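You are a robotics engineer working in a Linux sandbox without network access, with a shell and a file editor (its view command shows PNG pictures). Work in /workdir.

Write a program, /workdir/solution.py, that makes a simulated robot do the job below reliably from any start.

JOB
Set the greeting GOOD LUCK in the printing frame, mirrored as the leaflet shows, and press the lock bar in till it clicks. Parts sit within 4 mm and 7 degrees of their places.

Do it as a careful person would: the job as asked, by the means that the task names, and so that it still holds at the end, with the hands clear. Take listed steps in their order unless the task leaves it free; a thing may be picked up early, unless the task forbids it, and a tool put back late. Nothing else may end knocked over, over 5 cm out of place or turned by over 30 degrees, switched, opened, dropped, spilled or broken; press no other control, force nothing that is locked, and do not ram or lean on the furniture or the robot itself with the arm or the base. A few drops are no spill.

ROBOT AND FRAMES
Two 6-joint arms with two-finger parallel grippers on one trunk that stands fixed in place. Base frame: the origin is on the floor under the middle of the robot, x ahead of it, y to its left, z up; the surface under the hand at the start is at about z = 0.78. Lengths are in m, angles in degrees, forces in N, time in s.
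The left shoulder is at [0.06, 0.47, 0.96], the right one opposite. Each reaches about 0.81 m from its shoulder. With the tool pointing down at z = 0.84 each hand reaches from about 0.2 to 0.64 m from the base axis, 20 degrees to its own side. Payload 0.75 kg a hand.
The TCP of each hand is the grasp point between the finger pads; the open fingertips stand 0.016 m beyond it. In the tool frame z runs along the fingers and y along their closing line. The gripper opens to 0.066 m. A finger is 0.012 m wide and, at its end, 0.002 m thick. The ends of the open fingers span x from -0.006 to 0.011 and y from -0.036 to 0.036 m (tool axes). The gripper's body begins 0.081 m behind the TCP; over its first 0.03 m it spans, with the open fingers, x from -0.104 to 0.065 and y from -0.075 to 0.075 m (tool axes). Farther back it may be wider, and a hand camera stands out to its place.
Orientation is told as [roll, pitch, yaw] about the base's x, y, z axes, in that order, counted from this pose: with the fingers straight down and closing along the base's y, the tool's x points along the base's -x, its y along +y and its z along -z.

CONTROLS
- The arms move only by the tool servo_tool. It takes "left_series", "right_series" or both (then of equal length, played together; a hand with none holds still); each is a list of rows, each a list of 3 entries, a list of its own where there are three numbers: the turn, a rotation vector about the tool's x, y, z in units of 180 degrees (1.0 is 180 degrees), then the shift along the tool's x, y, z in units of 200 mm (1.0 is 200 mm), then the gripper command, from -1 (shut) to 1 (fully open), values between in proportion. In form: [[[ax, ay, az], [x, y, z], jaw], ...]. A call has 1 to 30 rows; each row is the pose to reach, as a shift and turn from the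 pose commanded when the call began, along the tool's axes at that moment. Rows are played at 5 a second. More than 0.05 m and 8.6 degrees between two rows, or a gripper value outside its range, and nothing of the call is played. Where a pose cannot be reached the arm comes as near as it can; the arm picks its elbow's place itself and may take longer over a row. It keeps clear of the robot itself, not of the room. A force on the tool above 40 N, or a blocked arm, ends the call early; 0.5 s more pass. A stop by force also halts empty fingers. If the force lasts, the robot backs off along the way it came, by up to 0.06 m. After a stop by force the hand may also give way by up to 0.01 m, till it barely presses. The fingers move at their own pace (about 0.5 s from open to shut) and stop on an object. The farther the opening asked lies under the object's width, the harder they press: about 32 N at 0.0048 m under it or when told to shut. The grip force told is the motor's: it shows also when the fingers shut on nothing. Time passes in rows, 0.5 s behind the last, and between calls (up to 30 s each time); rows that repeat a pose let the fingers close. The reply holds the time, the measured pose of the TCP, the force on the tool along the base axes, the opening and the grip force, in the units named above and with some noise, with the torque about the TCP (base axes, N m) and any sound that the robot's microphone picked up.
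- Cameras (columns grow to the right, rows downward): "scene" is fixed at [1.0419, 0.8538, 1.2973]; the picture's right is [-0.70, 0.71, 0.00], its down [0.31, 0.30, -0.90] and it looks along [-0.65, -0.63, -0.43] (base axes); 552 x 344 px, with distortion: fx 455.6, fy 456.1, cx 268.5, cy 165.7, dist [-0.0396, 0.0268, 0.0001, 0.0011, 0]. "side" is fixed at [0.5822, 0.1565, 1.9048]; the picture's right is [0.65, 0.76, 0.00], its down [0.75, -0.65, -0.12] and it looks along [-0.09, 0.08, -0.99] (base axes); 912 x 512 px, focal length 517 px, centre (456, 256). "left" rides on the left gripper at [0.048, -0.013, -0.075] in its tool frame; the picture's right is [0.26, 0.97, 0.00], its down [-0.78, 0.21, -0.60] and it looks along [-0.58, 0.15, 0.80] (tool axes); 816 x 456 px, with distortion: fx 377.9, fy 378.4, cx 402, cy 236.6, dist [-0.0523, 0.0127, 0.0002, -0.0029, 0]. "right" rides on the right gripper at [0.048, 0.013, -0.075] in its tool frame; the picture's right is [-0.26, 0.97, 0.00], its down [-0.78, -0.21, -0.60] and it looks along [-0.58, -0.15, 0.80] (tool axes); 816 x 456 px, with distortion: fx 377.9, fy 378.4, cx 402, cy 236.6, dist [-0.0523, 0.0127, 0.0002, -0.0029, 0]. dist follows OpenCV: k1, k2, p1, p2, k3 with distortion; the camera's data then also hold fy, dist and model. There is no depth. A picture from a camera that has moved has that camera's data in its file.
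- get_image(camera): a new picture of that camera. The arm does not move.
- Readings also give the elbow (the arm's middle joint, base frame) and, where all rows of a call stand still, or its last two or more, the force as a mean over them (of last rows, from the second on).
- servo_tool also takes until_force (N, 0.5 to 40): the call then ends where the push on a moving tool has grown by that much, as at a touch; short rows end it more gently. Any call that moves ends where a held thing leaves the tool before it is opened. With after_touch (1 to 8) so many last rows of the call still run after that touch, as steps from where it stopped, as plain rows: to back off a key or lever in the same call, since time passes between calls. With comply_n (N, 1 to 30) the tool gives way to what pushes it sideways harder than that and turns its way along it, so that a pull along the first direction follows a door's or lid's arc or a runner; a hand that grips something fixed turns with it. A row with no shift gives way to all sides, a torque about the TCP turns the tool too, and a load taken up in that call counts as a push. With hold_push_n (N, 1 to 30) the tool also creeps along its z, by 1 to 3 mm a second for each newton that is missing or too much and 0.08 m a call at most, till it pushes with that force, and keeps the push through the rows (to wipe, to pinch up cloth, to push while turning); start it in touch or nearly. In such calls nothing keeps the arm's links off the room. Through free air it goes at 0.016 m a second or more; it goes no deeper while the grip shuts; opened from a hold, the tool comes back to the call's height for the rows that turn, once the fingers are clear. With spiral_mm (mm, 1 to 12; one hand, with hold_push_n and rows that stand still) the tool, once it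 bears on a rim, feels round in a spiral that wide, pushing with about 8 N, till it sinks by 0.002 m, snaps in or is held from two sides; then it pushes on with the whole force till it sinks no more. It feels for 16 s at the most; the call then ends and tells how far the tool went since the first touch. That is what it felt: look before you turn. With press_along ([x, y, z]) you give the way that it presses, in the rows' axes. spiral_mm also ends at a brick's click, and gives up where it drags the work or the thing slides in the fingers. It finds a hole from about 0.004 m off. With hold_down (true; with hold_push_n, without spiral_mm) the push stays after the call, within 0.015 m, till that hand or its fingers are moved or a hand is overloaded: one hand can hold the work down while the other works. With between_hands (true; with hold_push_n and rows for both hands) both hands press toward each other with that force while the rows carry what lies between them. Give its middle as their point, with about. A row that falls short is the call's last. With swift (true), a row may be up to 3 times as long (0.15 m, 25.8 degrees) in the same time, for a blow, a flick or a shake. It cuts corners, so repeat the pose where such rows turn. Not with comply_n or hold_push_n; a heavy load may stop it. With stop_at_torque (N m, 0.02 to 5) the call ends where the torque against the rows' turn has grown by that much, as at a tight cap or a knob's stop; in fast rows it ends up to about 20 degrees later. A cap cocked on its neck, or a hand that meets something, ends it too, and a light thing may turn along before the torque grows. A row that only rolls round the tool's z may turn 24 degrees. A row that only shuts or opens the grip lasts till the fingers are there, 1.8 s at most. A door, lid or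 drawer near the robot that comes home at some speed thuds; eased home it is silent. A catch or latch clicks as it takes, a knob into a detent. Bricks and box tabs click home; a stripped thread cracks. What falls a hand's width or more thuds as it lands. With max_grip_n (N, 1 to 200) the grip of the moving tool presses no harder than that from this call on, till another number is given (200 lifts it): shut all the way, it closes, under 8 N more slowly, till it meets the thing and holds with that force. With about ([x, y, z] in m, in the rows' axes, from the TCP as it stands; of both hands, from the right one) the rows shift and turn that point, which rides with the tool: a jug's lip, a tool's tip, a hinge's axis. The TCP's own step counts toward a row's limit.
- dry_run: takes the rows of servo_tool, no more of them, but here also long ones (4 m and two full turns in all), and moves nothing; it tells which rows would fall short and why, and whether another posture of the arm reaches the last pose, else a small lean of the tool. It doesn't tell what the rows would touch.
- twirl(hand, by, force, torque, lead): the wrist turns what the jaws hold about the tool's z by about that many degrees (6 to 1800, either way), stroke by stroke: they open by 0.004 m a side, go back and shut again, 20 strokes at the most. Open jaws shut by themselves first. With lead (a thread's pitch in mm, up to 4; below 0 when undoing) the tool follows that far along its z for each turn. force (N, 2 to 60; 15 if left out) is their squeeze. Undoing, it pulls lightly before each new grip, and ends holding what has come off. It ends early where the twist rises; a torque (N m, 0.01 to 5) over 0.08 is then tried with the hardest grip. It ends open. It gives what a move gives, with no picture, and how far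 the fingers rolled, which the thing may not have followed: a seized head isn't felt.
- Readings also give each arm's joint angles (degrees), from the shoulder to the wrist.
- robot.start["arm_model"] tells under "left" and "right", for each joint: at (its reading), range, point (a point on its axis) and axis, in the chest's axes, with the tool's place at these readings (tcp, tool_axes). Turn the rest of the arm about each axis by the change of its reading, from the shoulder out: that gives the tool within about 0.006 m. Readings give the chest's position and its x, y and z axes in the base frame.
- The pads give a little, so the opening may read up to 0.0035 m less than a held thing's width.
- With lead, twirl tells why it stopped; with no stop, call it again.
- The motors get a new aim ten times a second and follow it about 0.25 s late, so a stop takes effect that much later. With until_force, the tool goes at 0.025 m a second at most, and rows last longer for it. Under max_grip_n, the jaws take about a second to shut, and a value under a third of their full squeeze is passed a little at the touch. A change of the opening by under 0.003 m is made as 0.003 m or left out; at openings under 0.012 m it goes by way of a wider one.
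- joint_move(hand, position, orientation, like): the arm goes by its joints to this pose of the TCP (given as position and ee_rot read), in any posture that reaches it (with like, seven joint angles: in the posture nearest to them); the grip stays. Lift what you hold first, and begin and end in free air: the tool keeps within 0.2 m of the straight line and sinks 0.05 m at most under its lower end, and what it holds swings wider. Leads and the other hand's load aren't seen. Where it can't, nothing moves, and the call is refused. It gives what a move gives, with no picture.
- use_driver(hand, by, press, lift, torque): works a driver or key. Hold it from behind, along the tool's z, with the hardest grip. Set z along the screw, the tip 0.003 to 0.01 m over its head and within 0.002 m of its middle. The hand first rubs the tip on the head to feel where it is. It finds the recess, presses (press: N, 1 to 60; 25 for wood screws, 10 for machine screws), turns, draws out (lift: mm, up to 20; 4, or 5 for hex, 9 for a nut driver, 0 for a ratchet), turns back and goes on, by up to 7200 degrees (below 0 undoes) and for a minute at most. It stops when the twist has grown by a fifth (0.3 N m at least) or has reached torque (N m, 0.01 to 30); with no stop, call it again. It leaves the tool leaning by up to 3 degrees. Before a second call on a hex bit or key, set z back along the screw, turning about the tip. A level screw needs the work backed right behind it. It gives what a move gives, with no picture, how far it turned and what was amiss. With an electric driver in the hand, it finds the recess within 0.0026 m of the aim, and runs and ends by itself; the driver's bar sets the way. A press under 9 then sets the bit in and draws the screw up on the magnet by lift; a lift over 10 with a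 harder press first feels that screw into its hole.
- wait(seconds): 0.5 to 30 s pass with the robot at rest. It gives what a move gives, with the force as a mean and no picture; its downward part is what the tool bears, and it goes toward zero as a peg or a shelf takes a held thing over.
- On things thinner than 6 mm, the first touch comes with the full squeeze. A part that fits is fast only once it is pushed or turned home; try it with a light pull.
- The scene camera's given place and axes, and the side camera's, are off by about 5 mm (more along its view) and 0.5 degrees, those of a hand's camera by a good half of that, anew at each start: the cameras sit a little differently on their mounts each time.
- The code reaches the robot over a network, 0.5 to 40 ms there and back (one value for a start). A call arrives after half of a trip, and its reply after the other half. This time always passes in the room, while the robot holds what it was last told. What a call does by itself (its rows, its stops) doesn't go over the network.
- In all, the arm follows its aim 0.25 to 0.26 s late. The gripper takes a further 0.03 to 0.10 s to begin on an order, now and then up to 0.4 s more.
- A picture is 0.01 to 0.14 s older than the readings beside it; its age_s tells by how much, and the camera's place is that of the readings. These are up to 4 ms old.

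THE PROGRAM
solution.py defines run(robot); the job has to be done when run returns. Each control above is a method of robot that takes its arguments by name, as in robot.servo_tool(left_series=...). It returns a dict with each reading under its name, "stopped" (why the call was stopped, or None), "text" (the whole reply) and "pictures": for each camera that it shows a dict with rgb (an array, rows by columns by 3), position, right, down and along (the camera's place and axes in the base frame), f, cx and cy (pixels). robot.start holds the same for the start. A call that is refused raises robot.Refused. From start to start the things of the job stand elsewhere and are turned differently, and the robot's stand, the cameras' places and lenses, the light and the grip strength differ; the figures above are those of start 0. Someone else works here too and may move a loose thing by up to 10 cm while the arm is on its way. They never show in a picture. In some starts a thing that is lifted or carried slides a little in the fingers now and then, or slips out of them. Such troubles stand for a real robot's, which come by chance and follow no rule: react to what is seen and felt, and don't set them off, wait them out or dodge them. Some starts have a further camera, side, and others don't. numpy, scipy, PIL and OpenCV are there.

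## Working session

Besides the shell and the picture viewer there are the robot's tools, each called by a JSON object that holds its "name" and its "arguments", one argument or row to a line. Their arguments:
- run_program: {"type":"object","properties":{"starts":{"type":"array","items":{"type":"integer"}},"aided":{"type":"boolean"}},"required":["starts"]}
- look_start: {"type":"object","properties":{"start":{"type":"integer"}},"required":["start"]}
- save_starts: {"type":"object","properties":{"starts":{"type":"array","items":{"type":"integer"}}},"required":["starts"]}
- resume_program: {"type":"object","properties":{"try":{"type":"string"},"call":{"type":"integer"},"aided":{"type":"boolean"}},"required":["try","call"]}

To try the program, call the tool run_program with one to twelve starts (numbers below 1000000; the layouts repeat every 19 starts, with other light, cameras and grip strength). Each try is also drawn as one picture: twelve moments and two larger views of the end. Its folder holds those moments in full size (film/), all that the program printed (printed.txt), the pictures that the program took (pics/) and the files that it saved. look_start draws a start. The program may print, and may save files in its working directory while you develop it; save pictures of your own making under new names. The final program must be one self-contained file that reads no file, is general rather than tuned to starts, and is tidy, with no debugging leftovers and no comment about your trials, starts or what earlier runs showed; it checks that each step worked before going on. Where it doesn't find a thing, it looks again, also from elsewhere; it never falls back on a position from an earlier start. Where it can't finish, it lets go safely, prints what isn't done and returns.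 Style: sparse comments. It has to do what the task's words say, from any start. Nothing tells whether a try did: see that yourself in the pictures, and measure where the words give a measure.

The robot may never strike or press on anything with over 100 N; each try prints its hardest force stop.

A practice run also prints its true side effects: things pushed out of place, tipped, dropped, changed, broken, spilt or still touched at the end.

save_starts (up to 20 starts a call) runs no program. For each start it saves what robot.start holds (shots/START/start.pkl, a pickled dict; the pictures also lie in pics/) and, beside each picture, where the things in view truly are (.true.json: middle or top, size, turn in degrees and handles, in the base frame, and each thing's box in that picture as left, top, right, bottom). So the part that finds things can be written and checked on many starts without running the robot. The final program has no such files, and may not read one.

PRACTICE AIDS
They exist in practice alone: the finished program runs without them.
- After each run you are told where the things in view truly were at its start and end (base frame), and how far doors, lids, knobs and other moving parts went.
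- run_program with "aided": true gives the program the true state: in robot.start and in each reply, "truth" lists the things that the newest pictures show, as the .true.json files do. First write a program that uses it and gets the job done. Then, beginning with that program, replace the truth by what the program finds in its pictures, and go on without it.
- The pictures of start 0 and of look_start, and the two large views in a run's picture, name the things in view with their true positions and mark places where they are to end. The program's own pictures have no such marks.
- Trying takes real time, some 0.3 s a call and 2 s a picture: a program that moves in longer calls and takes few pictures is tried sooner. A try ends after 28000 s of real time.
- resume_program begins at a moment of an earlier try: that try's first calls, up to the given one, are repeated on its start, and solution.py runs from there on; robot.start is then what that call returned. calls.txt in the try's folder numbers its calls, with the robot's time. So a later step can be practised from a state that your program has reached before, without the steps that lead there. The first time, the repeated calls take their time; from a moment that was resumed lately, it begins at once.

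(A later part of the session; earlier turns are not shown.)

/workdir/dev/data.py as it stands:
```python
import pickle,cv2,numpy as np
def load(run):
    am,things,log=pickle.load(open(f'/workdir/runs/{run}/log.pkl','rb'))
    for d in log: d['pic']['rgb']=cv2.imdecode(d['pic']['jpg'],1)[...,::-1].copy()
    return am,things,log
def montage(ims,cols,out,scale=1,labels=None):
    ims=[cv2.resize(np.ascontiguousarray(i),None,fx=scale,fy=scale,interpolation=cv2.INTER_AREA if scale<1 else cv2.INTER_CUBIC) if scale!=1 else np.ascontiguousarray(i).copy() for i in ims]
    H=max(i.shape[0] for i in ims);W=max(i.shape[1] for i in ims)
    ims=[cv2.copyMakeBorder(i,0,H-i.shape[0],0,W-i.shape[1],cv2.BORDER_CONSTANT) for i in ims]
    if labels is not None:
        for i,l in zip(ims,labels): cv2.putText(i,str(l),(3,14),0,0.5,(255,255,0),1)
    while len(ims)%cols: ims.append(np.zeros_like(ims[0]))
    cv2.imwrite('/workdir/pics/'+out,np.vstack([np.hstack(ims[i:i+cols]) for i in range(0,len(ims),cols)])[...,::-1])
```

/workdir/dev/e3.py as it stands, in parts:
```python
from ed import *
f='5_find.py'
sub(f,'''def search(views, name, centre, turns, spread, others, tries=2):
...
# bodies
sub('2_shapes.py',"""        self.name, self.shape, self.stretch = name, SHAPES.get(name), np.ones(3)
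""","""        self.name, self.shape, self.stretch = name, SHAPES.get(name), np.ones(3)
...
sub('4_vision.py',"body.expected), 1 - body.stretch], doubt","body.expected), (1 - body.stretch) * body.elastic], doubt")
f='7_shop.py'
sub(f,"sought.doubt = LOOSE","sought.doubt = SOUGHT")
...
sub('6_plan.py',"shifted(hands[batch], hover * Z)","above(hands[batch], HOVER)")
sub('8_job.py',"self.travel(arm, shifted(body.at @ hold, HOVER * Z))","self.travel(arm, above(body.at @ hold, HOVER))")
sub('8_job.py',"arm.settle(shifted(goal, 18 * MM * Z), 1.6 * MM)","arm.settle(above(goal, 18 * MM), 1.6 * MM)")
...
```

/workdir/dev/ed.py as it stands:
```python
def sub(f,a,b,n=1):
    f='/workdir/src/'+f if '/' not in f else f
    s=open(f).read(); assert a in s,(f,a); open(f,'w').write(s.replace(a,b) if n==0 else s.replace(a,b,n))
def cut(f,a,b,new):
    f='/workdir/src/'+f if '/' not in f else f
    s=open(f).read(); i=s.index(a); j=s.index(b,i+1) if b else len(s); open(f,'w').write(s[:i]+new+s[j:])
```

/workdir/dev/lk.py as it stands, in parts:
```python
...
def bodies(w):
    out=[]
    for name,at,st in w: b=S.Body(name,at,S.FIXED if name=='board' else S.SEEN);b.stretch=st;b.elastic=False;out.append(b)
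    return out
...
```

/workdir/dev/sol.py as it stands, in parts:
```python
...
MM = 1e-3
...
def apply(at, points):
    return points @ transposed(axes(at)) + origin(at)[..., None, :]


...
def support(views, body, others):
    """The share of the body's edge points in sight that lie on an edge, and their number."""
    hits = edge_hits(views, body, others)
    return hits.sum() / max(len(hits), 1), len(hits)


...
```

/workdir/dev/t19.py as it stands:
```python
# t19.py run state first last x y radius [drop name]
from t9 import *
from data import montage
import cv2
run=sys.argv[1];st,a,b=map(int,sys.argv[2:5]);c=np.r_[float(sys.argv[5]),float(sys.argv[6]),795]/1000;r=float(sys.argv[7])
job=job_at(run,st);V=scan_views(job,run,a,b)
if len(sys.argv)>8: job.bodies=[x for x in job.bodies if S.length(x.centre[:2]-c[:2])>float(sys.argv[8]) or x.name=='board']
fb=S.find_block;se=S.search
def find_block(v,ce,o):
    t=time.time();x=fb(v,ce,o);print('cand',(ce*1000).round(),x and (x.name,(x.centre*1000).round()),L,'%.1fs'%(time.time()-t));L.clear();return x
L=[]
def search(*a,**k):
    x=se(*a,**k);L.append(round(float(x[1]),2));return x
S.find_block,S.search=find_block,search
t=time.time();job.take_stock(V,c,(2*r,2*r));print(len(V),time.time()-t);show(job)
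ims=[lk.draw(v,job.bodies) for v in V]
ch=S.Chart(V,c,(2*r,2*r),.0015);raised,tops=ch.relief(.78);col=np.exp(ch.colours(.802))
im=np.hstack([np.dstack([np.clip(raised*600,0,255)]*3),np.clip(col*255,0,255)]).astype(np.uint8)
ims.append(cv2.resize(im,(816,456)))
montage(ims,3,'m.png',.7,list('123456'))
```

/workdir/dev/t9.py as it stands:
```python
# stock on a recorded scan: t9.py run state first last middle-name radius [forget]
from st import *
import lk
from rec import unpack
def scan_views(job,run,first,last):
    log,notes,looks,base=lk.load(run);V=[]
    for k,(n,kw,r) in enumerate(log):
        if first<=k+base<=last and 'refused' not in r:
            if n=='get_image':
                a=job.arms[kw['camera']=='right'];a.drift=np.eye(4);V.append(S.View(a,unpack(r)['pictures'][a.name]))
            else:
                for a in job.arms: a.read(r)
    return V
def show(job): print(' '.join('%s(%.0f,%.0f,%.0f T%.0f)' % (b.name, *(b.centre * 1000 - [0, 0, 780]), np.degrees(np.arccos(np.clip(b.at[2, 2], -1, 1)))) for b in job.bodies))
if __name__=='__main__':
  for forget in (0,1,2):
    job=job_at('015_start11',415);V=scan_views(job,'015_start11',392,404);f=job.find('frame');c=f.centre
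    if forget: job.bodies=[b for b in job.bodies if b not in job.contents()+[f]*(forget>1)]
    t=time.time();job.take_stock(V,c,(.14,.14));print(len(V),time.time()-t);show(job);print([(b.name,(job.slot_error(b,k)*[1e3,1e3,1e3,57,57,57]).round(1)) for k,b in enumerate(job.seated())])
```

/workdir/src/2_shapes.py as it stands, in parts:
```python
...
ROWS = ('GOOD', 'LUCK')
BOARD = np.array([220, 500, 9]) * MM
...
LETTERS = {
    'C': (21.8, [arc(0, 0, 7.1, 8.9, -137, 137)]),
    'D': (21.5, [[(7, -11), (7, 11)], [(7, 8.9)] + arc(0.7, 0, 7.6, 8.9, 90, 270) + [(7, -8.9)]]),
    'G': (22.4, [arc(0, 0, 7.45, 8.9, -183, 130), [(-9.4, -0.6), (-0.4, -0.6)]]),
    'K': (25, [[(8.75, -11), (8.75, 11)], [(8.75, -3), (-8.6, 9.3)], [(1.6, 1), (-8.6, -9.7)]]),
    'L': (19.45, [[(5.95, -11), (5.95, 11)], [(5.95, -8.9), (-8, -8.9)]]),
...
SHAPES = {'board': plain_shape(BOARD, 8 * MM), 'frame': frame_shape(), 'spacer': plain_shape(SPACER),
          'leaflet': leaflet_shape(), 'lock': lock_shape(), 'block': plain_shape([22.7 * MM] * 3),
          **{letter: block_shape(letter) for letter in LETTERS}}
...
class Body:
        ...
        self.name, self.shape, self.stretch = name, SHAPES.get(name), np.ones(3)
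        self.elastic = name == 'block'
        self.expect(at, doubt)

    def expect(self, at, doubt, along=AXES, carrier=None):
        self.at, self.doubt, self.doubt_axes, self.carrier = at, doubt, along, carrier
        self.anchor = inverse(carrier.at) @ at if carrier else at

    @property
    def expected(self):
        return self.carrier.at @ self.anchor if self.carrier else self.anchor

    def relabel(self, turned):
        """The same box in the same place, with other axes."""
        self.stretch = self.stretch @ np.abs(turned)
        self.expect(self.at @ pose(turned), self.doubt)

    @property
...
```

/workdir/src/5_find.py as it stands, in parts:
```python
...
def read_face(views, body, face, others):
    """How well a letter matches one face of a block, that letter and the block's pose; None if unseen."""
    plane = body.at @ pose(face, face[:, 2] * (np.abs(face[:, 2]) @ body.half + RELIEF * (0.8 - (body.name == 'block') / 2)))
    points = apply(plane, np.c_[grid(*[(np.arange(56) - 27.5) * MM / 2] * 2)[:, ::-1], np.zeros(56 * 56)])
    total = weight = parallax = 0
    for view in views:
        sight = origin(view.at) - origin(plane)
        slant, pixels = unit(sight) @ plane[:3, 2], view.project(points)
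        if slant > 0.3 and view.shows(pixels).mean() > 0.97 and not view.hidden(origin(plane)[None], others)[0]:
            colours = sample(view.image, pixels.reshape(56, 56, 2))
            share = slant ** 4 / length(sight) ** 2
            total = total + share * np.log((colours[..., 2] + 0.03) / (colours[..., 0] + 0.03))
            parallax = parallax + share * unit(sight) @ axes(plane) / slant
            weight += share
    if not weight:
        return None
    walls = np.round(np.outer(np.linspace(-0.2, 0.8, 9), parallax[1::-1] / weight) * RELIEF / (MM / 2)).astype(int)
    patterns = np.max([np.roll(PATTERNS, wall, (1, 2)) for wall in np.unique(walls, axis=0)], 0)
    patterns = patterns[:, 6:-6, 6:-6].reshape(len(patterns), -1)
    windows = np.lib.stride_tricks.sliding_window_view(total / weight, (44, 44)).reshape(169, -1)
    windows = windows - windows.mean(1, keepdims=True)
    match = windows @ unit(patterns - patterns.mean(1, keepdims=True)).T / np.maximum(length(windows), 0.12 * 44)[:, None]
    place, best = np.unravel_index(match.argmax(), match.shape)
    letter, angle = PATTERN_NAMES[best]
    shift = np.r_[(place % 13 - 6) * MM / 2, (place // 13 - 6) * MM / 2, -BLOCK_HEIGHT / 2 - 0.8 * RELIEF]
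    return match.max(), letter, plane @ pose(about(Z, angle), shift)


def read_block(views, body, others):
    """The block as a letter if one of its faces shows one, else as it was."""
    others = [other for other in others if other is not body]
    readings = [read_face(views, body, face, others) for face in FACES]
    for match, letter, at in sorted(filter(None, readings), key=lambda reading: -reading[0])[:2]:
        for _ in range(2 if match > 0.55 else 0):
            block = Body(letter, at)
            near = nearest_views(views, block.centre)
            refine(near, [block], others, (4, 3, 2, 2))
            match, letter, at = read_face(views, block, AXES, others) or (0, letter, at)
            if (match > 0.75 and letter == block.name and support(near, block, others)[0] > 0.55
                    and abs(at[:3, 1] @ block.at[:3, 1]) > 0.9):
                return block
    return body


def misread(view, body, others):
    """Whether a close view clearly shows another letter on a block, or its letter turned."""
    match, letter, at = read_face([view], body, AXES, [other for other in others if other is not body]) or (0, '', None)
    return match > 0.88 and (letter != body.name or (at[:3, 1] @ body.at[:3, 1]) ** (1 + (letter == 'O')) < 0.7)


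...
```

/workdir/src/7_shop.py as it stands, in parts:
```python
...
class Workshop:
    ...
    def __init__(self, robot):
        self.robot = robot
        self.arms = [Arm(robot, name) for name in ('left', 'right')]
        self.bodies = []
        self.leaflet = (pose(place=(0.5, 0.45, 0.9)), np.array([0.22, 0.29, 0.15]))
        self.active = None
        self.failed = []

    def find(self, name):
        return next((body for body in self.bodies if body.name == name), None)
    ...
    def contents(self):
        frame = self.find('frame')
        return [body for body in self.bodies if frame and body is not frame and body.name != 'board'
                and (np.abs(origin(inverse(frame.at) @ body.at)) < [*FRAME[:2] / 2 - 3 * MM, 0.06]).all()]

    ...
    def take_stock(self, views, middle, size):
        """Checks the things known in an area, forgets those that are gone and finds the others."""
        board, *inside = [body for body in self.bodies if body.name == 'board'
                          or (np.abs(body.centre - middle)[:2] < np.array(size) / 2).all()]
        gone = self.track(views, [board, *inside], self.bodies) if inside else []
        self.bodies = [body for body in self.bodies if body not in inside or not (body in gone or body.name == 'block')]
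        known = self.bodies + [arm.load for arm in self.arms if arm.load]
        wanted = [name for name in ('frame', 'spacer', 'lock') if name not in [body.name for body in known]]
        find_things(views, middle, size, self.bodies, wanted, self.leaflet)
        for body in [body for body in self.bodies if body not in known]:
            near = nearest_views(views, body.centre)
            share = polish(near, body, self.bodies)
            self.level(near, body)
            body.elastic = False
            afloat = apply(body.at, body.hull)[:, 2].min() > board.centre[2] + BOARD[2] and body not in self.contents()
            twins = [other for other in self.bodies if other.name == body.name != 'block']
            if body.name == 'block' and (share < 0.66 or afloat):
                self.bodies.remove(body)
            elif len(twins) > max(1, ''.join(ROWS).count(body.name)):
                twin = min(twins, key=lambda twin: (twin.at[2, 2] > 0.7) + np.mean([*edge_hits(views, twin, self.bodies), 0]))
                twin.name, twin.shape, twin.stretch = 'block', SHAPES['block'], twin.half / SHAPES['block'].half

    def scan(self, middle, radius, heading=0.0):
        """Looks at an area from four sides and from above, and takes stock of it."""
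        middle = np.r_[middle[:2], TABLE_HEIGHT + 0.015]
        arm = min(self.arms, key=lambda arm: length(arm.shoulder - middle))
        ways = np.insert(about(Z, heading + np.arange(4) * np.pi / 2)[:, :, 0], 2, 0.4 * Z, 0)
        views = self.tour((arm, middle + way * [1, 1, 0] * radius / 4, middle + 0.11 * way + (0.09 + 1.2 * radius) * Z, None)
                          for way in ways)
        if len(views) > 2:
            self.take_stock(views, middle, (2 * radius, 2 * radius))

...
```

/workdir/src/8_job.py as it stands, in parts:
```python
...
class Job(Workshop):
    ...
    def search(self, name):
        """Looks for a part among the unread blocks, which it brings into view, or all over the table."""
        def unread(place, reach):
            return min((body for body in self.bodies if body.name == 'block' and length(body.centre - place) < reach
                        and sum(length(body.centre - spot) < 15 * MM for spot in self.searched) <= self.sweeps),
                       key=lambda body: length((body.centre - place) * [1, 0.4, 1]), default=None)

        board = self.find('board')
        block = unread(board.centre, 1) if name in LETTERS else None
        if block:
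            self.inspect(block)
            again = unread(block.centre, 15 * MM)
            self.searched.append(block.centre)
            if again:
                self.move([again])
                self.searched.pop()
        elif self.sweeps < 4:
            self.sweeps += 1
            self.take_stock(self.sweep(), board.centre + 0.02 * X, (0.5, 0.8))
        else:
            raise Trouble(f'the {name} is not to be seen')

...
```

```bash
cd /workdir/dev; cat > e4.py <<'EOF'
from ed import *
cut('7_shop.py', "            afloat = apply(", "    def scan(", '''            afloat = apply(body.at, body.hull)[:, 2].min() > board.centre[2] + BOARD[2] and body not in self.contents()
            twins = [other for other in self.bodies if other.name == body.name != 'block']
            if body.name in LETTERS and (read_face(views, body, AXES, self.bodies) or (0,))[0] < 0.68:
                body.forget_letter()
            elif len(twins) > max(1, ''.join(ROWS).count(body.name)):
                min(twins, key=lambda twin: (twin.at[2, 2] > 0.7) + support(views, twin, self.bodies)[0]).forget_letter()
            if body.name == 'block' and (share < 0.66 or afloat):
                self.bodies.remove(body)
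                self.hints += [body.centre] * (len(views) > 5)

''')
sub('7_shop.py', "        self.failed = []\n", "        self.failed = []\n        self.hints = []\n")
sub('2_shapes.py', "    @property\n    def centre(", '''    def forget_letter(self):
        self.name, self.shape, self.stretch = 'block', SHAPES['block'], self.half / SHAPES['block'].half

    @property
    def centre(''')
sub('8_job.py', "        elif self.sweeps < 4:", "        elif self.hints and name in LETTERS:\n            self.scan(self.hints.pop(0), 40 * MM)\n        elif self.sweeps < 4:")
sub('5_find.py', '''    total = weight = parallax = 0
''', '''    others = [other for other in others if other is not body]
    total = weight = parallax = 0
''')
sub('5_find.py', "read_face([view], body, AXES, [other for other in others if other is not body])", "read_face([view], body, AXES, others)")
EOF
python3 e4.py; cd ..; ./build.sh; cd dev; export OMP_NUM_THREADS=1; python3 t19.py 017_start46 172 150 161 414 -164 0.12 .02 | tail -22; cat ed.py
```

```text
2131 solution.py
cand [ 407. -171.  803.] ('block', array([ 414., -164.,  802.])) [0.98, 0.96] 2.4s
cand [419. -78. 793.] ('block', array([414., -72., 796.])) [0.48, 0.49] 1.1s
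cand [ 485. -198.  796.] ('C', array([ 472., -208.,  800.])) [0.5] 0.5s
cand [ 533. -144.  793.] None [0.43, 0.4] 0.5s
cand [401. -54. 798.] None [0.31, 0.33] 0.6s
cand [ 412. -217.  798.] ('L', array([ 427., -207.,  790.])) [0.45] 0.5s
cand [ 533. -283.  793.] None [0.33, 0.32] 0.5s
cand [ 533. -232.  793.] None [0.31, 0.24] 0.4s
cand [ 479. -129.  793.] None [0.37, 0.55] 0.9s
cand [ 409. -199.  791.] None [0.27, 0.46] 1.8s
cand [ 475. -226.  798.] None [0.36, 0.35] 1.4s
cand [ 349. -261.  793.] None [0.42, 0.41] 1.1s
cand [ 347. -283.  793.] ('block', array([ 338., -293.,  794.])) [0.48, 0.36] 1.1s
cand [ 533. -265.  793.] None [0.29, 0.31] 0.7s
cand [ 491. -276.  801.] None [0.17, 0.27] 0.9s
cand [ 445. -196.  788.] None [0.35, 0.45] 0.8s
cand [ 533. -214.  793.] None [0.45, 0.3] 0.8s
cand [ 349. -241.  791.] ('block', array([ 340., -241.,  794.])) [0.53, 0.47] 0.9s
cand [ 443. -216.  798.] ('L', array([ 430., -209.,  791.])) [0.48, 0.48] 1.5s
cand [ 532. -123.  791.] None [0.0, 0.0] 0.3s
5 21.502174139022827
board(392,-103,5 T0) frame(479,-86,14 T0) spacer(335,-274,17 T0) lock(296,-218,18 T90) Q(333,51,19 T0) T(397,50,19 T0) U(426,-207,20 T0) D(376,-4,20 T0) C(472,-208,20 T0) P(459,-317,20 T0) L(416,-56,20 T0) K(347,-369,15 T24) G(499,-127,25 T0) O(505,-105,25 T0) block(551,-76,20 T0) block(555,-51,16 T16) block(543,-101,14 T7) block(414,-164,21 T0)
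def sub(f,a,b,n=1):
    f='/workdir/src/'+f if '/' not in f else f
    s=open(f).read(); assert a in s,(f,a); open(f,'w').write(s.replace(a,b) if n==0 else s.replace(a,b,n))
def cut(f,a,b,new):
    f='/workdir/src/'+f if '/' not in f else f
    s=open(f).read(); i=s.index(a); j=s.index(b,i+1) if b else len(s); open(f,'w').write(s[:i]+new+s[j:])
```

{"name": "run_program", "arguments": {
  "starts": [41,42,43,44,45,47],
  "aided": true
}}

```text
start 41: the program ran to its end; ended at 1248 s after 364 calls; force stops 0; side effects: none; picture: runs/018_start41/film.png
truly, at the start (base frame, m): printing frame middle [0.487, 0.032, 0.797], turned -91.0 degrees; letter g block middle [0.556, -0.056, 0.801], turned 6.0 degrees; letter o block middle [0.342, -0.139, 0.801], turned 102.0 degrees; letter o block middle [0.383, 0.24, 0.801], turned -124.0 degrees; letter d block middle [0.376, -0.02, 0.801], turned -116.0 degrees; letter l block middle [0.318, 0.164, 0.79], turned 143.0 degrees; letter u block middle [0.586, 0.026, 0.792], turned -9.0 degrees; letter c block middle [0.492, 0.247, 0.801], turned -146.0 degrees; letter k block middle [0.384, -0.143, 0.801], turned 168.0 degrees; spacer bar middle [0.381, 0.096, 0.797], turned -89.0 degrees; lock bar middle [0.433, -0.187, 0.798], turned 166.0 degrees; letter q block middle [0.395, 0.187, 0.801], turned -99.0 degrees; letter t block middle [0.459, 0.185, 0.801], turned -84.0 degrees; project board middle [0.452, 0.033, 0.784], turned -91.0 degrees; letter p block middle [0.516, -0.182, 0.801], turned -89.0 degrees; card offcut middle [0.666, 0.187, 0.783], its own corners [[0.678, 0.231, 0.783], [0.622, 0.175, 0.783], [0.654, 0.143, 0.783], [0.71, 0.2, 0.783]], 100% lying open
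truly, at the end (base frame, m): printing frame middle [0.461, 0.063, 0.797], turned -80.0 degrees; letter g block middle [0.497, 0.034, 0.806], turned -80.0 degrees; letter o block middle [0.489, 0.079, 0.806], turned 100.0 degrees; letter o block middle [0.493, 0.057, 0.806], turned 100.0 degrees; letter d block middle [0.485, 0.101, 0.806], turned -80.0 degrees; letter l block middle [0.318, 0.164, 0.79], turned 143.0 degrees; letter u block middle [0.586, 0.026, 0.792], turned -9.0 degrees; letter c block middle [0.492, 0.247, 0.801], turned -146.0 degrees; letter k block middle [0.385, -0.143, 0.801], turned 168.0 degrees; spacer bar middle [0.381, 0.096, 0.797], turned -89.0 degrees; lock bar middle [0.433, -0.187, 0.798], turned 166.0 degrees; leaflet middle [0.457, 0.536, 0.913], turned -94.0 degrees; letter q block middle [0.395, 0.187, 0.801], turned -99.0 degrees; letter t block middle [0.459, 0.185, 0.801], turned -84.0 degrees
truly, parts that move: spray button slides from 0 (shut) to 6 (open) mm: -0 at the start, -0 to -0 on the way, -0 at the end
Not set in the frame: spacer, L, U, C, K, lock.
cpu 565 calls 365 pics 122 15 ['there is no way to move the spacer']

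start 42: the program ran to its end; ended at 585 s after 321 calls; force stops 0; side effects: none; picture: runs/018_start42/film.png
truly, at the start (base frame, m): printing frame middle [0.46, 0.135, 0.797], turned -18.0 degrees; letter g block middle [0.33, -0.156, 0.801], turned 40.0 degrees; letter o block middle [0.35, -0.002, 0.801], turned 65.0 degrees; letter o block middle [0.39, 0.29, 0.801], turned 28.0 degrees; letter d block middle [0.262, -0.148, 0.801], turned -32.0 degrees; letter l block middle [0.26, 0.264, 0.801], turned 92.0 degrees; letter u block middle [0.436, 0.029, 0.801], turned -37.0 degrees; letter c block middle [0.258, 0.142, 0.801], turned 25.0 degrees; letter k block middle [0.366, -0.078, 0.801], turned -115.0 degrees; spacer bar middle [0.3, 0.196, 0.797], turned -25.0 degrees; lock bar middle [0.304, 0.091, 0.798], turned 96.0 degrees; project board middle [0.356, 0.092, 0.784], turned -94.0 degrees; letter q block middle [0.307, 0.249, 0.801], turned -102.0 degrees; letter t block middle [0.371, 0.244, 0.801], turned -87.0 degrees; letter p block middle [0.41, -0.125, 0.801], turned -92.0 degrees; card offcut middle [0.566, 0.237, 0.783], its own corners [[0.578, 0.281, 0.783], [0.522, 0.225, 0.783], [0.554, 0.193, 0.783], [0.61, 0.25, 0.783]], 100% lying open
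truly, at the end (base frame, m): printing frame middle [0.436, 0.151, 0.797], turned -19.0 degrees; letter g block middle [0.479, 0.168, 0.806], turned -19.0 degrees; letter o block middle [0.435, 0.183, 0.806], turned -19.0 degrees; letter o block middle [0.457, 0.176, 0.806], turned 161.0 degrees; letter d block middle [0.413, 0.191, 0.806], turned -19.0 degrees; letter l block middle [0.466, 0.129, 0.806], turned -19.0 degrees; letter u block middle [0.446, 0.136, 0.806], turned -19.0 degrees; letter c block middle [0.424, 0.143, 0.806], turned -19.0 degrees; letter k block middle [0.402, 0.151, 0.806], turned -19.0 degrees; spacer bar middle [0.44, 0.16, 0.802], turned -19.0 degrees; lock bar middle [0.425, 0.119, 0.805], turned -19.0 degrees; letter q block middle [0.307, 0.249, 0.801], turned -102.0 degrees; leaflet middle [0.381, 0.598, 0.913], turned -88.0 degrees; letter t block middle [0.371, 0.244, 0.801], turned -87.0 degrees
truly, parts that move: spray button slides from 0 (shut) to 6 (open) mm: -0 at the start, -0 to -0 on the way, -0 at the end
GOOD LUCK is set and the lock has clicked.
cpu 138 calls 322 pics 79 0 []

start 43: the program ran to its end; ended at 2136 s after 821 calls; force stops 0; side effects: none; picture: runs/018_start43/film.png
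truly, at the start (base frame, m): printing frame middle [0.511, -0.089, 0.797], turned -48.0 degrees; letter g block middle [0.584, -0.277, 0.793], turned -80.0 degrees; letter o block middle [0.402, -0.27, 0.801], turned -119.0 degrees; letter o block middle [0.477, 0.06, 0.801], turned -175.0 degrees; letter d block middle [0.572, 0.06, 0.796], turned -119.0 degrees; letter l block middle [0.44, 0.196, 0.801], turned 94.0 degrees; letter u block middle [0.54, 0.115, 0.801], turned 121.0 degrees; letter c block middle [0.58, 0.174, 0.793], turned -109.0 degrees; letter k block middle [0.516, 0.039, 0.801], turned 85.0 degrees; spacer bar middle [0.387, -0.009, 0.797], turned 70.0 degrees; lock bar middle [0.346, -0.123, 0.798], turned -111.0 degrees; letter q block middle [0.387, 0.103, 0.801], turned -98.0 degrees; letter t block middle [0.451, 0.103, 0.801], turned -83.0 degrees; project board middle [0.447, -0.05, 0.784], turned -90.0 degrees; letter p block middle [0.515, -0.263, 0.801], turned -88.0 degrees; leaflet middle [0.448, 0.434, 0.913], turned -91.0 degrees
truly, at the end (base frame, m): printing frame middle [0.492, -0.104, 0.797], turned -67.0 degrees; letter g block middle [0.533, -0.124, 0.806], turned -67.0 degrees; letter o block middle [0.524, -0.102, 0.806], turned 113.0 degrees; letter o block middle [0.515, -0.081, 0.806], turned 113.0 degrees; letter d block middle [0.506, -0.061, 0.806], turned -67.0 degrees; letter l block middle [0.487, -0.141, 0.806], turned -69.0 degrees; letter u block middle [0.478, -0.119, 0.806], turned -67.0 degrees; letter c block middle [0.58, 0.174, 0.793], turned -109.0 degrees; letter k block middle [0.516, 0.039, 0.801], turned 85.0 degrees; spacer bar middle [0.5, -0.1, 0.802], turned 113.0 degrees; lock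 bar middle [0.346, -0.123, 0.798], turned -111.0 degrees; leaflet middle [0.448, 0.434, 0.913], turned -91.0 degrees
truly, parts that move: heat tool switch slides from 0 (shut) to 12 (open) mm: -0 at the start, -0 to -0 on the way, -0 at the end
Not set in the frame: C, K, lock.
cpu 693 calls 822 pics 278 15 ['the U is not where it was', 'there is no way to move the block', 'the C is not to be seen']

start 44: the program ran to its end; ended at 782 s after 390 calls; force stops 0; side effects: none; picture: runs/018_start44/film.png
truly, at the start (base frame, m): printing frame middle [0.413, 0.021, 0.797], turned 5.0 degrees; letter g block middle [0.474, -0.222, 0.791], turned 148.0 degrees; letter o block middle [0.305, -0.037, 0.801], turned 75.0 degrees; letter o block middle [0.408, 0.272, 0.801], turned 115.0 degrees; letter d block middle [0.468, 0.124, 0.801], turned 24.0 degrees; letter l block middle [0.298, 0.26, 0.801], turned 71.0 degrees; letter u block middle [0.421, 0.151, 0.801], turned 103.0 degrees; letter c block middle [0.359, 0.292, 0.801], turned -22.0 degrees; letter k block middle [0.472, -0.102, 0.801], turned 148.0 degrees; spacer bar middle [0.33, 0.138, 0.797], turned -68.0 degrees; lock bar middle [0.319, -0.195, 0.797], turned 139.0 degrees; letter q block middle [0.337, 0.212, 0.801], turned -98.0 degrees; project board middle [0.396, 0.059, 0.784], turned -90.0 degrees; letter t block middle [0.401, 0.212, 0.801], turned -83.0 degrees; letter p block middle [0.463, -0.155, 0.801], turned -88.0 degrees
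truly, at the end (base frame, m): printing frame middle [0.414, 0.026, 0.797], turned 4.0 degrees; letter g block middle [0.447, 0.058, 0.806], turned 4.0 degrees; letter o block middle [0.401, 0.055, 0.806], turned -176.0 degrees; letter o block middle [0.424, 0.057, 0.806], turned 4.0 degrees; letter d block middle [0.379, 0.054, 0.806], turned 4.0 degrees; letter l block middle [0.451, 0.017, 0.806], turned 4.0 degrees; letter u block middle [0.429, 0.016, 0.806], turned 4.0 degrees; letter c block middle [0.406, 0.014, 0.806], turned 4.0 degrees; letter k block middle [0.383, 0.013, 0.806], turned 4.0 degrees; spacer bar middle [0.414, 0.036, 0.802], turned -176.0 degrees; lock bar middle [0.417, -0.008, 0.805], turned 3.0 degrees; leaflet middle [0.414, 0.54, 0.913], turned -91.0 degrees; letter q block middle [0.337, 0.212, 0.801], turned -98.0 degrees; letter t block middle [0.401, 0.212, 0.801], turned -83.0 degrees
GOOD LUCK is set and the lock has clicked.
cpu 200 calls 391 pics 104 3 ['the O has slipped in the fingers', 'the O is not where it was', 'the right arm was stopped: stopped in ro']

start 45: the program ran to its end; ended at 724 s after 362 calls; force stops 0; side effects: none; picture: runs/018_start45/film.png
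truly, at the start (base frame, m): printing frame middle [0.385, 0.056, 0.797], turned -90.0 degrees; letter g block middle [0.367, -0.055, 0.801], turned 110.0 degrees; letter o block middle [0.452, -0.096, 0.801], turned -90.0 degrees; letter o block middle [0.439, 0.156, 0.801], turned -159.0 degrees; letter d block middle [0.451, -0.034, 0.801], turned 91.0 degrees; letter l block middle [0.254, 0.28, 0.801], turned -5.0 degrees; letter u block middle [0.256, 0.166, 0.801], turned 75.0 degrees; letter c block middle [0.335, 0.302, 0.801], turned -62.0 degrees; letter k block middle [0.293, -0.141, 0.801], turned 53.0 degrees; spacer bar middle [0.458, 0.25, 0.797], turned 98.0 degrees; lock bar middle [0.29, 0.047, 0.798], turned 89.0 degrees; letter t block middle [0.353, 0.209, 0.801], turned -83.0 degrees; letter q block middle [0.289, 0.209, 0.801], turned -98.0 degrees; project board middle [0.35, 0.056, 0.784], turned -90.0 degrees; letter p block middle [0.419, -0.156, 0.801], turned -88.0 degrees; card offcut middle [0.566, 0.237, 0.783], its own corners [[0.578, 0.281, 0.783], [0.522, 0.225, 0.783], [0.554, 0.193, 0.783], [0.61, 0.25, 0.783]], 100% lying open
truly, at the end (base frame, m): printing frame middle [0.388, 0.054, 0.797], turned -89.0 degrees; letter g block middle [0.418, 0.02, 0.806], turned -89.0 degrees; letter o block middle [0.418, 0.066, 0.806], turned -89.0 degrees; letter o block middle [0.418, 0.043, 0.806], turned 91.0 degrees; letter d block middle [0.418, 0.089, 0.806], turned -89.0 degrees; letter l block middle [0.377, 0.018, 0.806], turned -89.0 degrees; letter u block middle [0.377, 0.04, 0.806], turned -89.0 degrees; letter c block middle [0.376, 0.062, 0.806], turned -89.0 degrees; letter k block middle [0.376, 0.086, 0.806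], turned -89.0 degrees; spacer bar middle [0.397, 0.054, 0.802], turned -89.0 degrees; lock bar middle [0.354, 0.054, 0.805], turned 90.0 degrees; leaflet middle [0.33, 0.592, 0.913], turned -89.0 degrees; letter q block middle [0.289, 0.209, 0.801], turned -98.0 degrees; letter t block middle [0.353, 0.209, 0.801], turned -83.0 degrees; letter p block middle [0.419, -0.156, 0.801], turned -88.0 degrees
GOOD LUCK is set and the lock has clicked.
cpu 160 calls 363 pics 94 1 ['the L is not where it was']

start 47: the program ran to its end; ended at 661 s after 285 calls; force stops 0; side effects: none; picture: runs/018_start47/film.png
truly, at the start (base frame, m): printing frame middle [0.407, 0.05, 0.797], turned -76.0 degrees; letter g block middle [0.38, -0.157, 0.801], turned 174.0 degrees; letter o block middle [0.36, 0.159, 0.801], turned 144.0 degrees; letter o block middle [0.375, 0.336, 0.801], turned 153.0 degrees; letter d block middle [0.379, -0.05, 0.801], turned -168.0 degrees; letter l block middle [0.422, 0.196, 0.801], turned -47.0 degrees; letter u block middle [0.486, 0.194, 0.792], turned 162.0 degrees; letter c block middle [0.257, 0.303, 0.801], turned -75.0 degrees; letter k block middle [0.355, -0.108, 0.801], turned -38.0 degrees; spacer bar middle [0.279, 0.161, 0.797], turned 12.0 degrees; lock bar middle [0.286, 0.026, 0.8], turned -91.0 degrees; letter q block middle [0.292, 0.241, 0.801], turned -96.0 degrees; letter t block middle [0.356, 0.243, 0.801], turned -81.0 degrees; project board middle [0.356, 0.09, 0.784], turned -88.0 degrees; letter p block middle [0.431, -0.121, 0.801], turned -86.0 degrees; card offcut middle [0.566, 0.237, 0.783], its own corners [[0.578, 0.281, 0.783], [0.522, 0.225, 0.783], [0.554, 0.193, 0.783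], [0.61, 0.25, 0.783]], 100% lying open
truly, at the end (base frame, m): printing frame middle [0.408, 0.05, 0.797], turned -76.0 degrees; letter g block middle [0.445, 0.025, 0.806], turned -76.0 degrees; letter o block middle [0.439, 0.047, 0.806], turned -75.0 degrees; letter o block middle [0.375, 0.336, 0.801], turned 153.0 degrees; letter d block middle [0.379, -0.05, 0.801], turned -168.0 degrees; letter l block middle [0.422, 0.196, 0.801], turned -47.0 degrees; letter u block middle [0.486, 0.194, 0.792], turned 162.0 degrees; letter c block middle [0.257, 0.303, 0.801], turned -75.0 degrees; letter k block middle [0.355, -0.108, 0.801], turned -38.0 degrees; spacer bar middle [0.279, 0.161, 0.797], turned 12.0 degrees; lock bar middle [0.286, 0.026, 0.8], turned -91.0 degrees; letter q block middle [0.292, 0.241, 0.801], turned -96.0 degrees; leaflet middle [0.352, 0.626, 0.913], turned -84.0 degrees; letter t block middle [0.356, 0.243, 0.801], turned -81.0 degrees
Not set in the frame: O, D, spacer, L, U, C, K, lock.
cpu 239 calls 286 pics 109 15 ['there is no way to move the O']
```

```bash
cd /workdir/dev; cat t16.py st.py tr.sh; for r in 41 43 47; do echo == $r; grep -E "TROUBLE|plan|SHIFT" ../runs/018_start$r/trace.txt | cut -c1-130 | awk '!/no way/ || c++<2' | head -40; done
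```

```text
from st import *
job=job_at(sys.argv[1],int(sys.argv[2]));name=sys.argv[3]
print('leaflet',job.leaflet[0][:3,3],job.leaflet[1],job.leaflet[0][:3,:3].ravel())
b=[b for b in job.bodies if b.name==name and b not in job.seated()][0];print(b.at)
hands,widths=S.grasps(b);H=b.at@hands;boxes=job.boxes(b)
names=['T','P','p1','p2','leaf']+[x.name for x in job.bodies if x is not b for _ in x.boxes()]
c=job.costs(b,b.at[None],hands,widths)[:,0]
for a,arm in enumerate(job.arms):
  for k in np.argsort(H[:,2,2]):
    lean=np.degrees(np.arccos(-H[k,2,2]))
    lw=[np.degrees(arm.leeway(arm.joints(S.shifted(H[k],u*S.Z)))) for u in (0,.032)]
    if lean<56 and min(lw)>-6:
        g=[arm.room(H[k][None],widths[k]+.008,[x])[0] for x in boxes]
        print(arm.name,'ax',np.abs(hands[k,:3,1]).argmax(),'lean %.0f'%lean,'leeway',np.round(lw),names[np.argmin(g)],'%.1f'%(min(g)*1000),'cost %.1f'%c[a,k])
import sys,pickle,glob,time,numpy as np
import sol as S
np.set_printoptions(precision=2,suppress=True,linewidth=200)
class R: pass
rb=R();rb.start=pickle.load(open('/workdir/shots/0/start.pkl','rb'))
def job_at(run,n=None):
    n=n or max(int(f.split('_')[-1][:-4]) for f in glob.glob(f'/workdir/runs/{run}/state_*.pkl'))
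    st=pickle.load(open(f'/workdir/runs/{run}/state_{n}.pkl','rb'));job=S.Job(rb)
    for a,d in zip(job.arms,st['arms']): a.__dict__.update(d)
    for name,at,stretch in st['bodies']:
        b=S.Body(name,at,S.FIXED if name=='board' else S.SEEN);b.stretch=stretch;b.elastic=False;job.bodies.append(b)
    job.active=next((a for a in job.arms if a.name==st['active']),None);job.__dict__.update(st['other']);return job
#!/bin/bash
# tr.sh run from to [width]
awk -v a=$2 -v b=$3 '$1>=a && $1<=b' /workdir/runs/$1/trace.txt | grep -v STEP | sed 's/look [0-9.]*s drift \[[^]]*\]/L/; s/  */ /g; s/\[ /[/g; s/\. / /g; s/\.\]/]/g' | cut -c1-${4:-170}
== 41
  63   130 SHIFT [485.8  29.7 794. ]
  75   185 SHIFTED [457.7  62.3 793.8] False
  75   185 plan 0.7s G right axis 1 lean 23 -> 23 [554.9 -58.2 799.9] -> [368.4 -77.8 799.4] stage
  93   219 plan 0.1s G left axis 1 lean 15 -> 15 [367.8 -77.6 799.4] -> [494.9  34.2 804.2] SLOT
 115   267 plan 0.0s O left axis 1 lean 8 -> 8 [382.6 238.5 799.4] -> [491.2  55.2 804.2] SLOT
 133   302 plan 0.0s O left axis 1 lean 30 -> 30 [ 339.3 -141.6  799.4] -> [487.4  77.5 804.2] SLOT
 149   326 plan 0.0s D left axis 1 lean 8 -> 8 [374.4 -22.2 799.4] -> [484.3  98.8 804.3] SLOT
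 166   351 TROUBLE there is no way to move the spacer
 179   384 TROUBLE there is no way to move the spacer
== 43
  63   128 SHIFT [510.5 -87.4 794.2]
  75   180 SHIFTED [ 472.9 -109.1  793.8] False
  87   209 plan 0.7s U left axis 0 lean 15 -> 15 [539.7 116.7 800. ] -> [376.7 171.8 799.5] stage
  90   222 TROUBLE the U is not where it was
 114   289 plan 4.2s G right axis 0 lean 8 -> 8 [ 583.4 -275.9  792.4] -> [ 456.2 -228.3  801.6] stage
 128   318 plan 0.6s G right axis 0 lean 52 -> 38 [ 455.3 -227.5  801.6] -> [ 456.2 -228.3  799.5] stage
 144   345 plan 0.0s G right axis 1 lean 1 -> 1 [ 456.  -229.2  799.6] -> [ 512.3 -132.6  804.5] SLOT
 160   370 plan 0.0s O right axis 1 lean 8 -> 8 [ 401.  -268.8  799.5] -> [ 506.9 -110.2  804.3] SLOT
 176   398 plan 0.6s O left axis 1 lean 8 -> 8 [476.6  61.2 799.5] -> [366.6  61.8 799.5] stage
 194   437 plan 0.1s O right axis 1 lean 15 -> 15 [367.   62.6 799.5] -> [499.5 -89.6 804.3] SLOT
 213   468 plan 2.9s D left axis 0 lean 23 -> 53 [571.3  61.7 795.1] -> [456.5   1.7 799.5] stage
 229   502 plan 0.1s D right axis 1 lean 15 -> 15 [455.2   0.2 799.5] -> [492.8 -68.2 804.3] SLOT
 248   537 plan 0.0s spacer right axis 1 lean 8 -> 8 [385.9  -7.  796.9] -> [ 483.8 -105.6  801.6] SLOT
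 280   582 plan 0.7s L left axis 1 lean 30 -> 30 [439.2 198.9 799.5] -> [366.5 -18.2 799.5] stage
 296   614 plan 0.0s L right axis 1 lean 1 -> 1 [365.6 -18.4 799.5] -> [ 479.2 -145.6  804.3] SLOT
 316   646 plan 0.9s U left axis 0 lean 30 -> 30 [510.3 161.  799.5] -> [366.5 -18.2 799.5] stage
 332   683 plan 0.1s U right axis 1 lean 1 -> 1 [366.6 -19.1 799.5] -> [ 478.8 -123.1  804.3] SLOT
 403   847 TROUBLE there is no way to move the block
 481  1064 TROUBLE there is no way to move the block
 808  2119 TROUBLE the C is not to be seen
 810  2122 TROUBLE the C is not to be seen
 812  2124 TROUBLE the C is not to be seen
 814  2126 TROUBLE the C is not to be seen
 816  2128 TROUBLE the C is not to be seen
== 47
  63   131 plan 0.0s G right axis 1 lean 22 -> 22 [ 382.9 -155.1  800.2] -> [447.2  27.7 804.6] SLOT
  82   196 plan 0.0s O left axis 1 lean 8 -> 8 [360.5 161.5 800.1] -> [441.5  50.5 804.3] SLOT
 100   230 TROUBLE there is no way to move the O
 113   255 TROUBLE there is no way to move the O
```

```bash
cd /workdir/dev; export OMP_NUM_THREADS=1; python3 t16.py 018_start41 166 spacer | head -30; ./tr.sh 018_start41 166 180 420; python3 t16.py 018_start47 100 O | head -30;  ./tr.sh 018_start47 100 114 420
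```

```text
leaflet [0.44 0.54 0.91] [0.16 0.22 0.01] [ 0.5   0.06 -0.86 -0.03  1.    0.05  0.86 -0.    0.5 ]
[[-0.01 -1.   -0.    0.38]
 [ 1.   -0.01 -0.    0.09]
 [ 0.   -0.    1.    0.8 ]
 [ 0.    0.    0.    1.  ]]
left ax 1 lean 0 leeway [24. 27.] frame 0.0 cost inf
left ax 1 lean 0 leeway [25. 28.] frame 0.0 cost inf
left ax 1 lean 7 leeway [27. 30.] frame -0.3 cost inf
left ax 1 lean 7 leeway [28. 31.] frame -0.5 cost inf
left ax 1 lean 8 leeway [20. 22.] frame 0.7 cost inf
left ax 1 lean 8 leeway [20. 23.] frame 0.6 cost inf
left ax 1 lean 15 leeway [29. 34.] frame -0.6 cost inf
left ax 1 lean 15 leeway [30. 33.] frame -0.4 cost inf
left ax 1 lean 15 leeway [15. 17.] frame 0.9 cost inf
left ax 1 lean 15 leeway [16. 18.] frame 1.0 cost inf
left ax 1 lean 22 leeway [23. 27.] frame -0.8 cost inf
left ax 1 lean 22 leeway [23. 27.] frame -0.5 cost inf
left ax 1 lean 23 leeway [10. 12.] frame 0.9 cost inf
left ax 1 lean 23 leeway [ 9. 11.] frame 1.1 cost inf
left ax 1 lean 30 leeway [19. 23.] frame -1.2 cost inf
left ax 1 lean 30 leeway [19. 23.] frame -0.8 cost inf
left ax 1 lean 30 leeway [1. 4.] frame 0.5 cost inf
left ax 1 lean 30 leeway [3. 5.] frame 1.0 cost inf
left ax 1 lean 37 leeway [19. 21.] frame -1.6 cost inf
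left ax 1 lean 37 leeway [18. 21.] frame -1.5 cost inf
left ax 1 lean 45 leeway [19. 23.] frame -2.3 cost inf
left ax 1 lean 45 leeway [19. 22.] frame -1.7 cost inf
left ax 1 lean 52 leeway [ 6. 11.] frame -1.8 cost inf
left ax 1 lean 52 leeway [ 6. 12.] Q -13.0 cost inf
right ax 1 lean 15 leeway [-4. -3.] frame 0.9 cost inf
 166 351 L | D [-0.3 0.5 0.1 0 -0 -0.1] s0.96/74 | slot [-0.8 -0.2 0.2 0 0 -0.3]
 166 351 TROUBLE there is no way to move the spacer
 166 351 RECOVER [[379.6 93.6 796.8]]
 167 354 line 29 [-0.2 0.9 0.2 -0 -0.1 0.1] F [1 -0 -3]
 179 384 stock 33s 5 @380,94,120 board(451,30,4 T0) frame(460,61,14 T0) spacer(380,94,17 T0) lock(430,-195,18 T90) K(383,-146,19 T0) T(459,184,20 T0) Q(394,185,20 T0) P(514,-184,19 T0) C(492,246,19 T0) block(585,24,12 T1) G(496,32,25 T0) O(492,54,25 T0) O(488,77,25 T0) D(485,99,25 T0) block(318,163,7 T3)
 179 384 TROUBLE there is no way to move the spacer
 179 384 RECOVER [[380.3 94.3 796.8]]
 180 415 line 0 [1.6 -1 -0.3 -0 -0.1 0.1] F [-1 2 1]
leaflet [0.35 0.59 0.91] [0.18 0.23 0.05] [ 0.5   0.   -0.87  0.    1.    0.    0.87  0.    0.5 ]
[[ 0.89  0.45  0.    0.37]
 [-0.45  0.89  0.    0.34]
 [-0.   -0.    1.    0.8 ]
 [ 0.    0.    0.    1.  ]]
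left ax 0 lean 0 leeway [28. 29.] leaf -32.1 cost inf
left ax 1 lean 0 leeway [29. 30.] leaf -31.6 cost inf
left ax 0 lean 0 leeway [28. 30.] leaf -44.8 cost inf
left ax 0 lean 7 leeway [28. 30.] leaf -48.9 cost inf
left ax 0 lean 7 leeway [28. 29.] leaf -32.2 cost inf
left ax 1 lean 7 leeway [19. 24.] leaf -41.4 cost inf
left ax 1 lean 8 leeway [35. 37.] leaf -22.2 cost inf
left ax 0 lean 8 leeway [28. 30.] leaf -46.6 cost inf
left ax 0 lean 8 leeway [29. 31.] leaf -47.7 cost inf
left ax 0 lean 15 leeway [28. 30.] leaf -50.3 cost inf
left ax 0 lean 15 leeway [28. 29.] leaf -23.4 cost inf
left ax 1 lean 15 leeway [ 8. 15.] leaf -50.0 cost inf
left ax 1 lean 15 leeway [38. 42.] leaf -16.9 cost inf
left ax 0 lean 15 leeway [29. 31.] leaf -71.4 cost inf
left ax 0 lean 15 leeway [30. 32.] leaf -71.4 cost inf
left ax 0 lean 22 leeway [29. 30.] leaf -32.6 cost inf
left ax 0 lean 22 leeway [28. 30.] leaf -11.2 cost inf
left ax 1 lean 22 leeway [-3.  4.] leaf -57.2 cost inf
left ax 1 lean 22 leeway [-4. -2.] leaf -59.3 cost inf
left ax 1 lean 23 leeway [33. 37.] leaf -12.7 cost inf
left ax 0 lean 23 leeway [31. 32.] leaf -83.2 cost inf
left ax 0 lean 23 leeway [32. 33.] leaf -83.2 cost inf
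left ax 0 lean 30 leeway [30. 31.] leaf -14.4 cost inf
left ax 0 lean 30 leeway [29. 30.] leaf 1.2 cost inf
left ax 1 lean 30 leeway [28. 31.] leaf -7.3 cost inf
 100 230 L | O [-0.3 0.9 0.1 -0 0.1 0.7] s0.97/74 | slot [-0.7 -0.5 0.2 -0.1 0 0.6]
 100 230 TROUBLE there is no way to move the O
 100 230 RECOVER [[373.5 338.2 799.9]]
 101 232 line 29 [-1 0.4 -1.2 -0.1 0.1 -0 ] F [1 -0 -4]
 113 255 stock 7s 5 @374,332,120 board(357,92,4 T0) frame(409,54,14 T0) spacer(279,162,17 T0) lock(287,27,15 T0) K(358,-106,20 T0) D(381,-48,20 T0) T(355,245,19 T0) P(434,-118,20 T0) O(374,338,19 T0) Q(291,243,19 T0) L(422,199,19 T0) C(256,304,20 T0) block(486,198,13 T5) G(447,28,24 T0) O(441,51,24 T0)
 113 255 TROUBLE there is no way to move the O
 113 255 RECOVER [[373.6 338.3 799.4]]
 114 264 line 0 [-0.3 0.9 -1.6 0.2 0.1 -0 ] F [-0 1 1]
```

View /workdir/runs/018_start47/film.png

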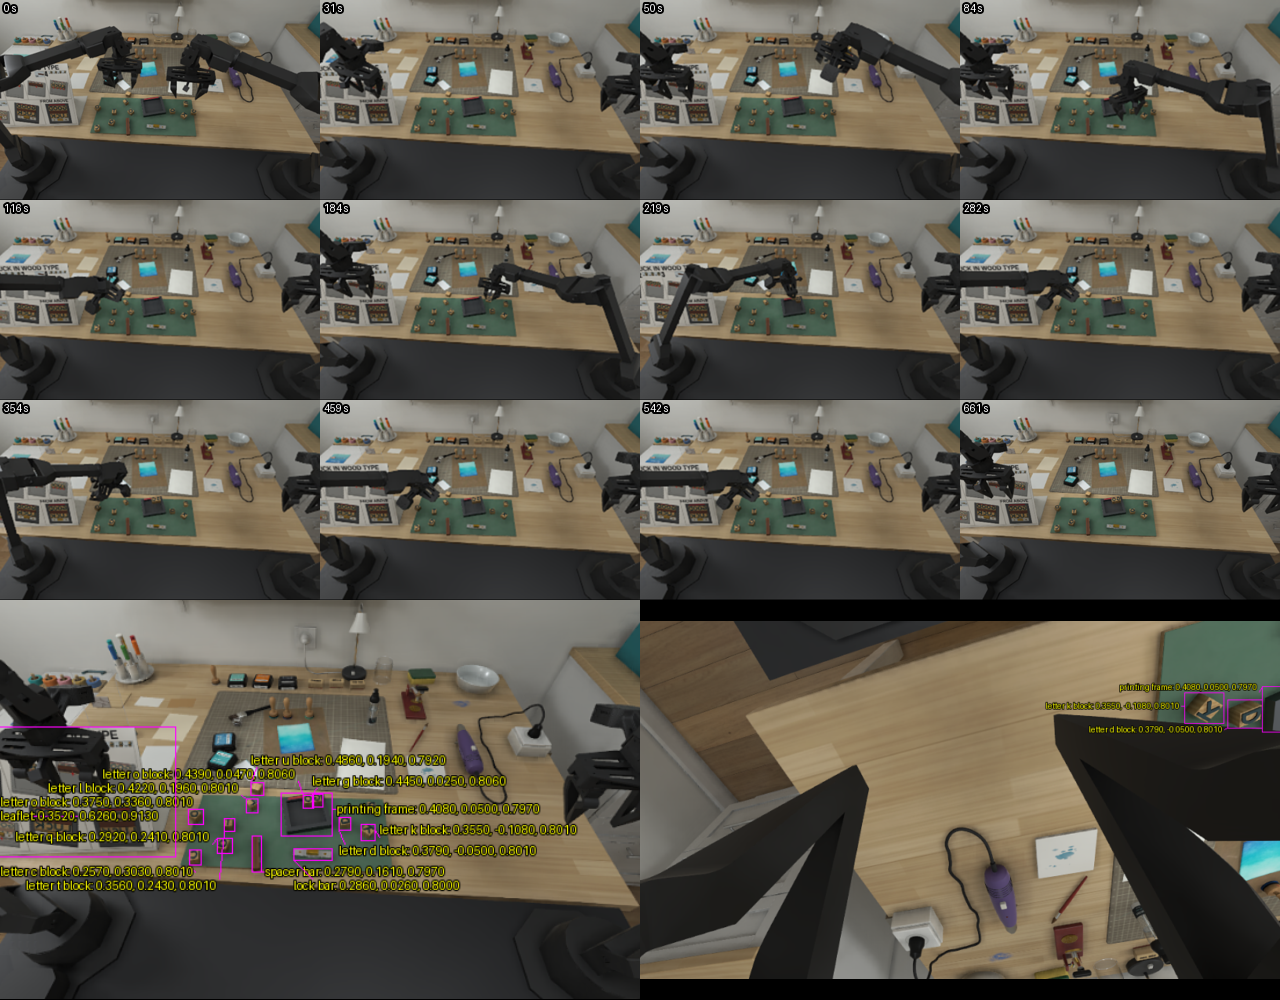

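```bash
cd /workdir/dev; export OMP_NUM_THREADS=1; cat t18.py; python3 t18.py 018_start47; ./tr.sh 018_start43 350 482 100 | grep -E "stock|TROUBLE|plan" | head -20; grep -E "^ *(403|390|377) .*stock" ../runs/018_start43/trace.txt | tail -1; ls ../runs/018_start43/ | grep state | sort -t_ -k2 -n | tr '\n' ' '
```

```text
from t9 import *
from data import montage
import cv2
run=sys.argv[1];job=job_at(run,63);V=scan_views(job,run,0,63);board=job.find('board')
old=S.support
def sup(v,b,o):
    r=old(v,b,o);print('support',r,b.centre*1000,np.degrees(np.arctan2(-b.at[0,1],b.at[1,1])));global B;B=b;return r
S.support=sup
S.find_leaflet(V[:8],board);S.find_leaflet(V,board)
vs=sorted(V,key=lambda v:-len(v.edges(B,[])[0]))[:4]
montage([lk.draw(v,[B]) for v in vs],2,'m.png',1,[str(V.index(v)) for v in vs])
support (np.float64(1.0), 21) [289.2 432.5 782.1] 7.312409823036708
support (np.float64(0.5152728973791517), 116) [211.  346.6 781.4] 0.3932324561280781
 393 794 stock 65s 18 @466,-48,250 board(446,-48,4 T0) frame(491,-102,14 T0) lock(350,-124,18 T90) T
 403 847 stock 4s 5 @579,176,40 board(446,-48,4 T0) frame(491,-102,14 T0) lock(350,-124,18 T90) T(45
 403 847 TROUBLE there is no way to move the block
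 417 886 stock 12s 5 @579,176,120 board(446,-48,4 T0) frame(491,-102,14 T0) lock(350,-124,18 T90) T(
 431 937 stock 0s 5 @320,-249,40 board(446,-48,4 T0) frame(491,-102,14 T0) lock(350,-124,18 T90) T(4
 471 1011 stock 71s 18 @466,-48,250 board(446,-48,4 T0) frame(491,-102,14 T0) lock(350,-124,18 T90) 
 481 1064 stock 4s 5 @579,176,40 board(446,-48,4 T0) frame(491,-102,14 T0) lock(350,-124,18 T90) T(4
 481 1064 TROUBLE there is no way to move the block
 403   847 stock 4s 5 @579,176,40 board(446,-48,4 T0) frame(491,-102,14 T0) lock(350,-124,18 T90) T(451,105,20 T0) Q(386,105,20 T0) K(516,41,20 T0) P(515,-262,20 T0) G(532,-123,25 T0) O(523,-101,25 T0) O(515,-80,25 T0) D(506,-59,25 T0) spacer(500,-98,22 T0) L(492,-137,25 T0) U(483,-115,25 T0) block(579,176,13 T1)
state_63.pkl state_75.pkl state_102.pkl state_114.pkl state_128.pkl state_144.pkl state_160.pkl state_176.pkl state_194.pkl state_213.pkl state_229.pkl state_248.pkl state_265.pkl state_280.pkl state_296.pkl state_316.pkl state_332.pkl state_353.pkl state_393.pkl state_417.pkl state_431.pkl state_471.pkl state_495.pkl state_505.pkl state_519.pkl state_533.pkl state_540.pkl state_556.pkl state_570.pkl state_582.pkl state_622.pkl state_646.pkl state_655.pkl state_671.pkl state_681.pkl state_695.pkl state_706.pkl state_746.pkl state_770.pkl state_784.pkl state_793.pkl state_808.pkl state_810.pkl state_812.pkl state_814.pkl state_816.pkl 
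```

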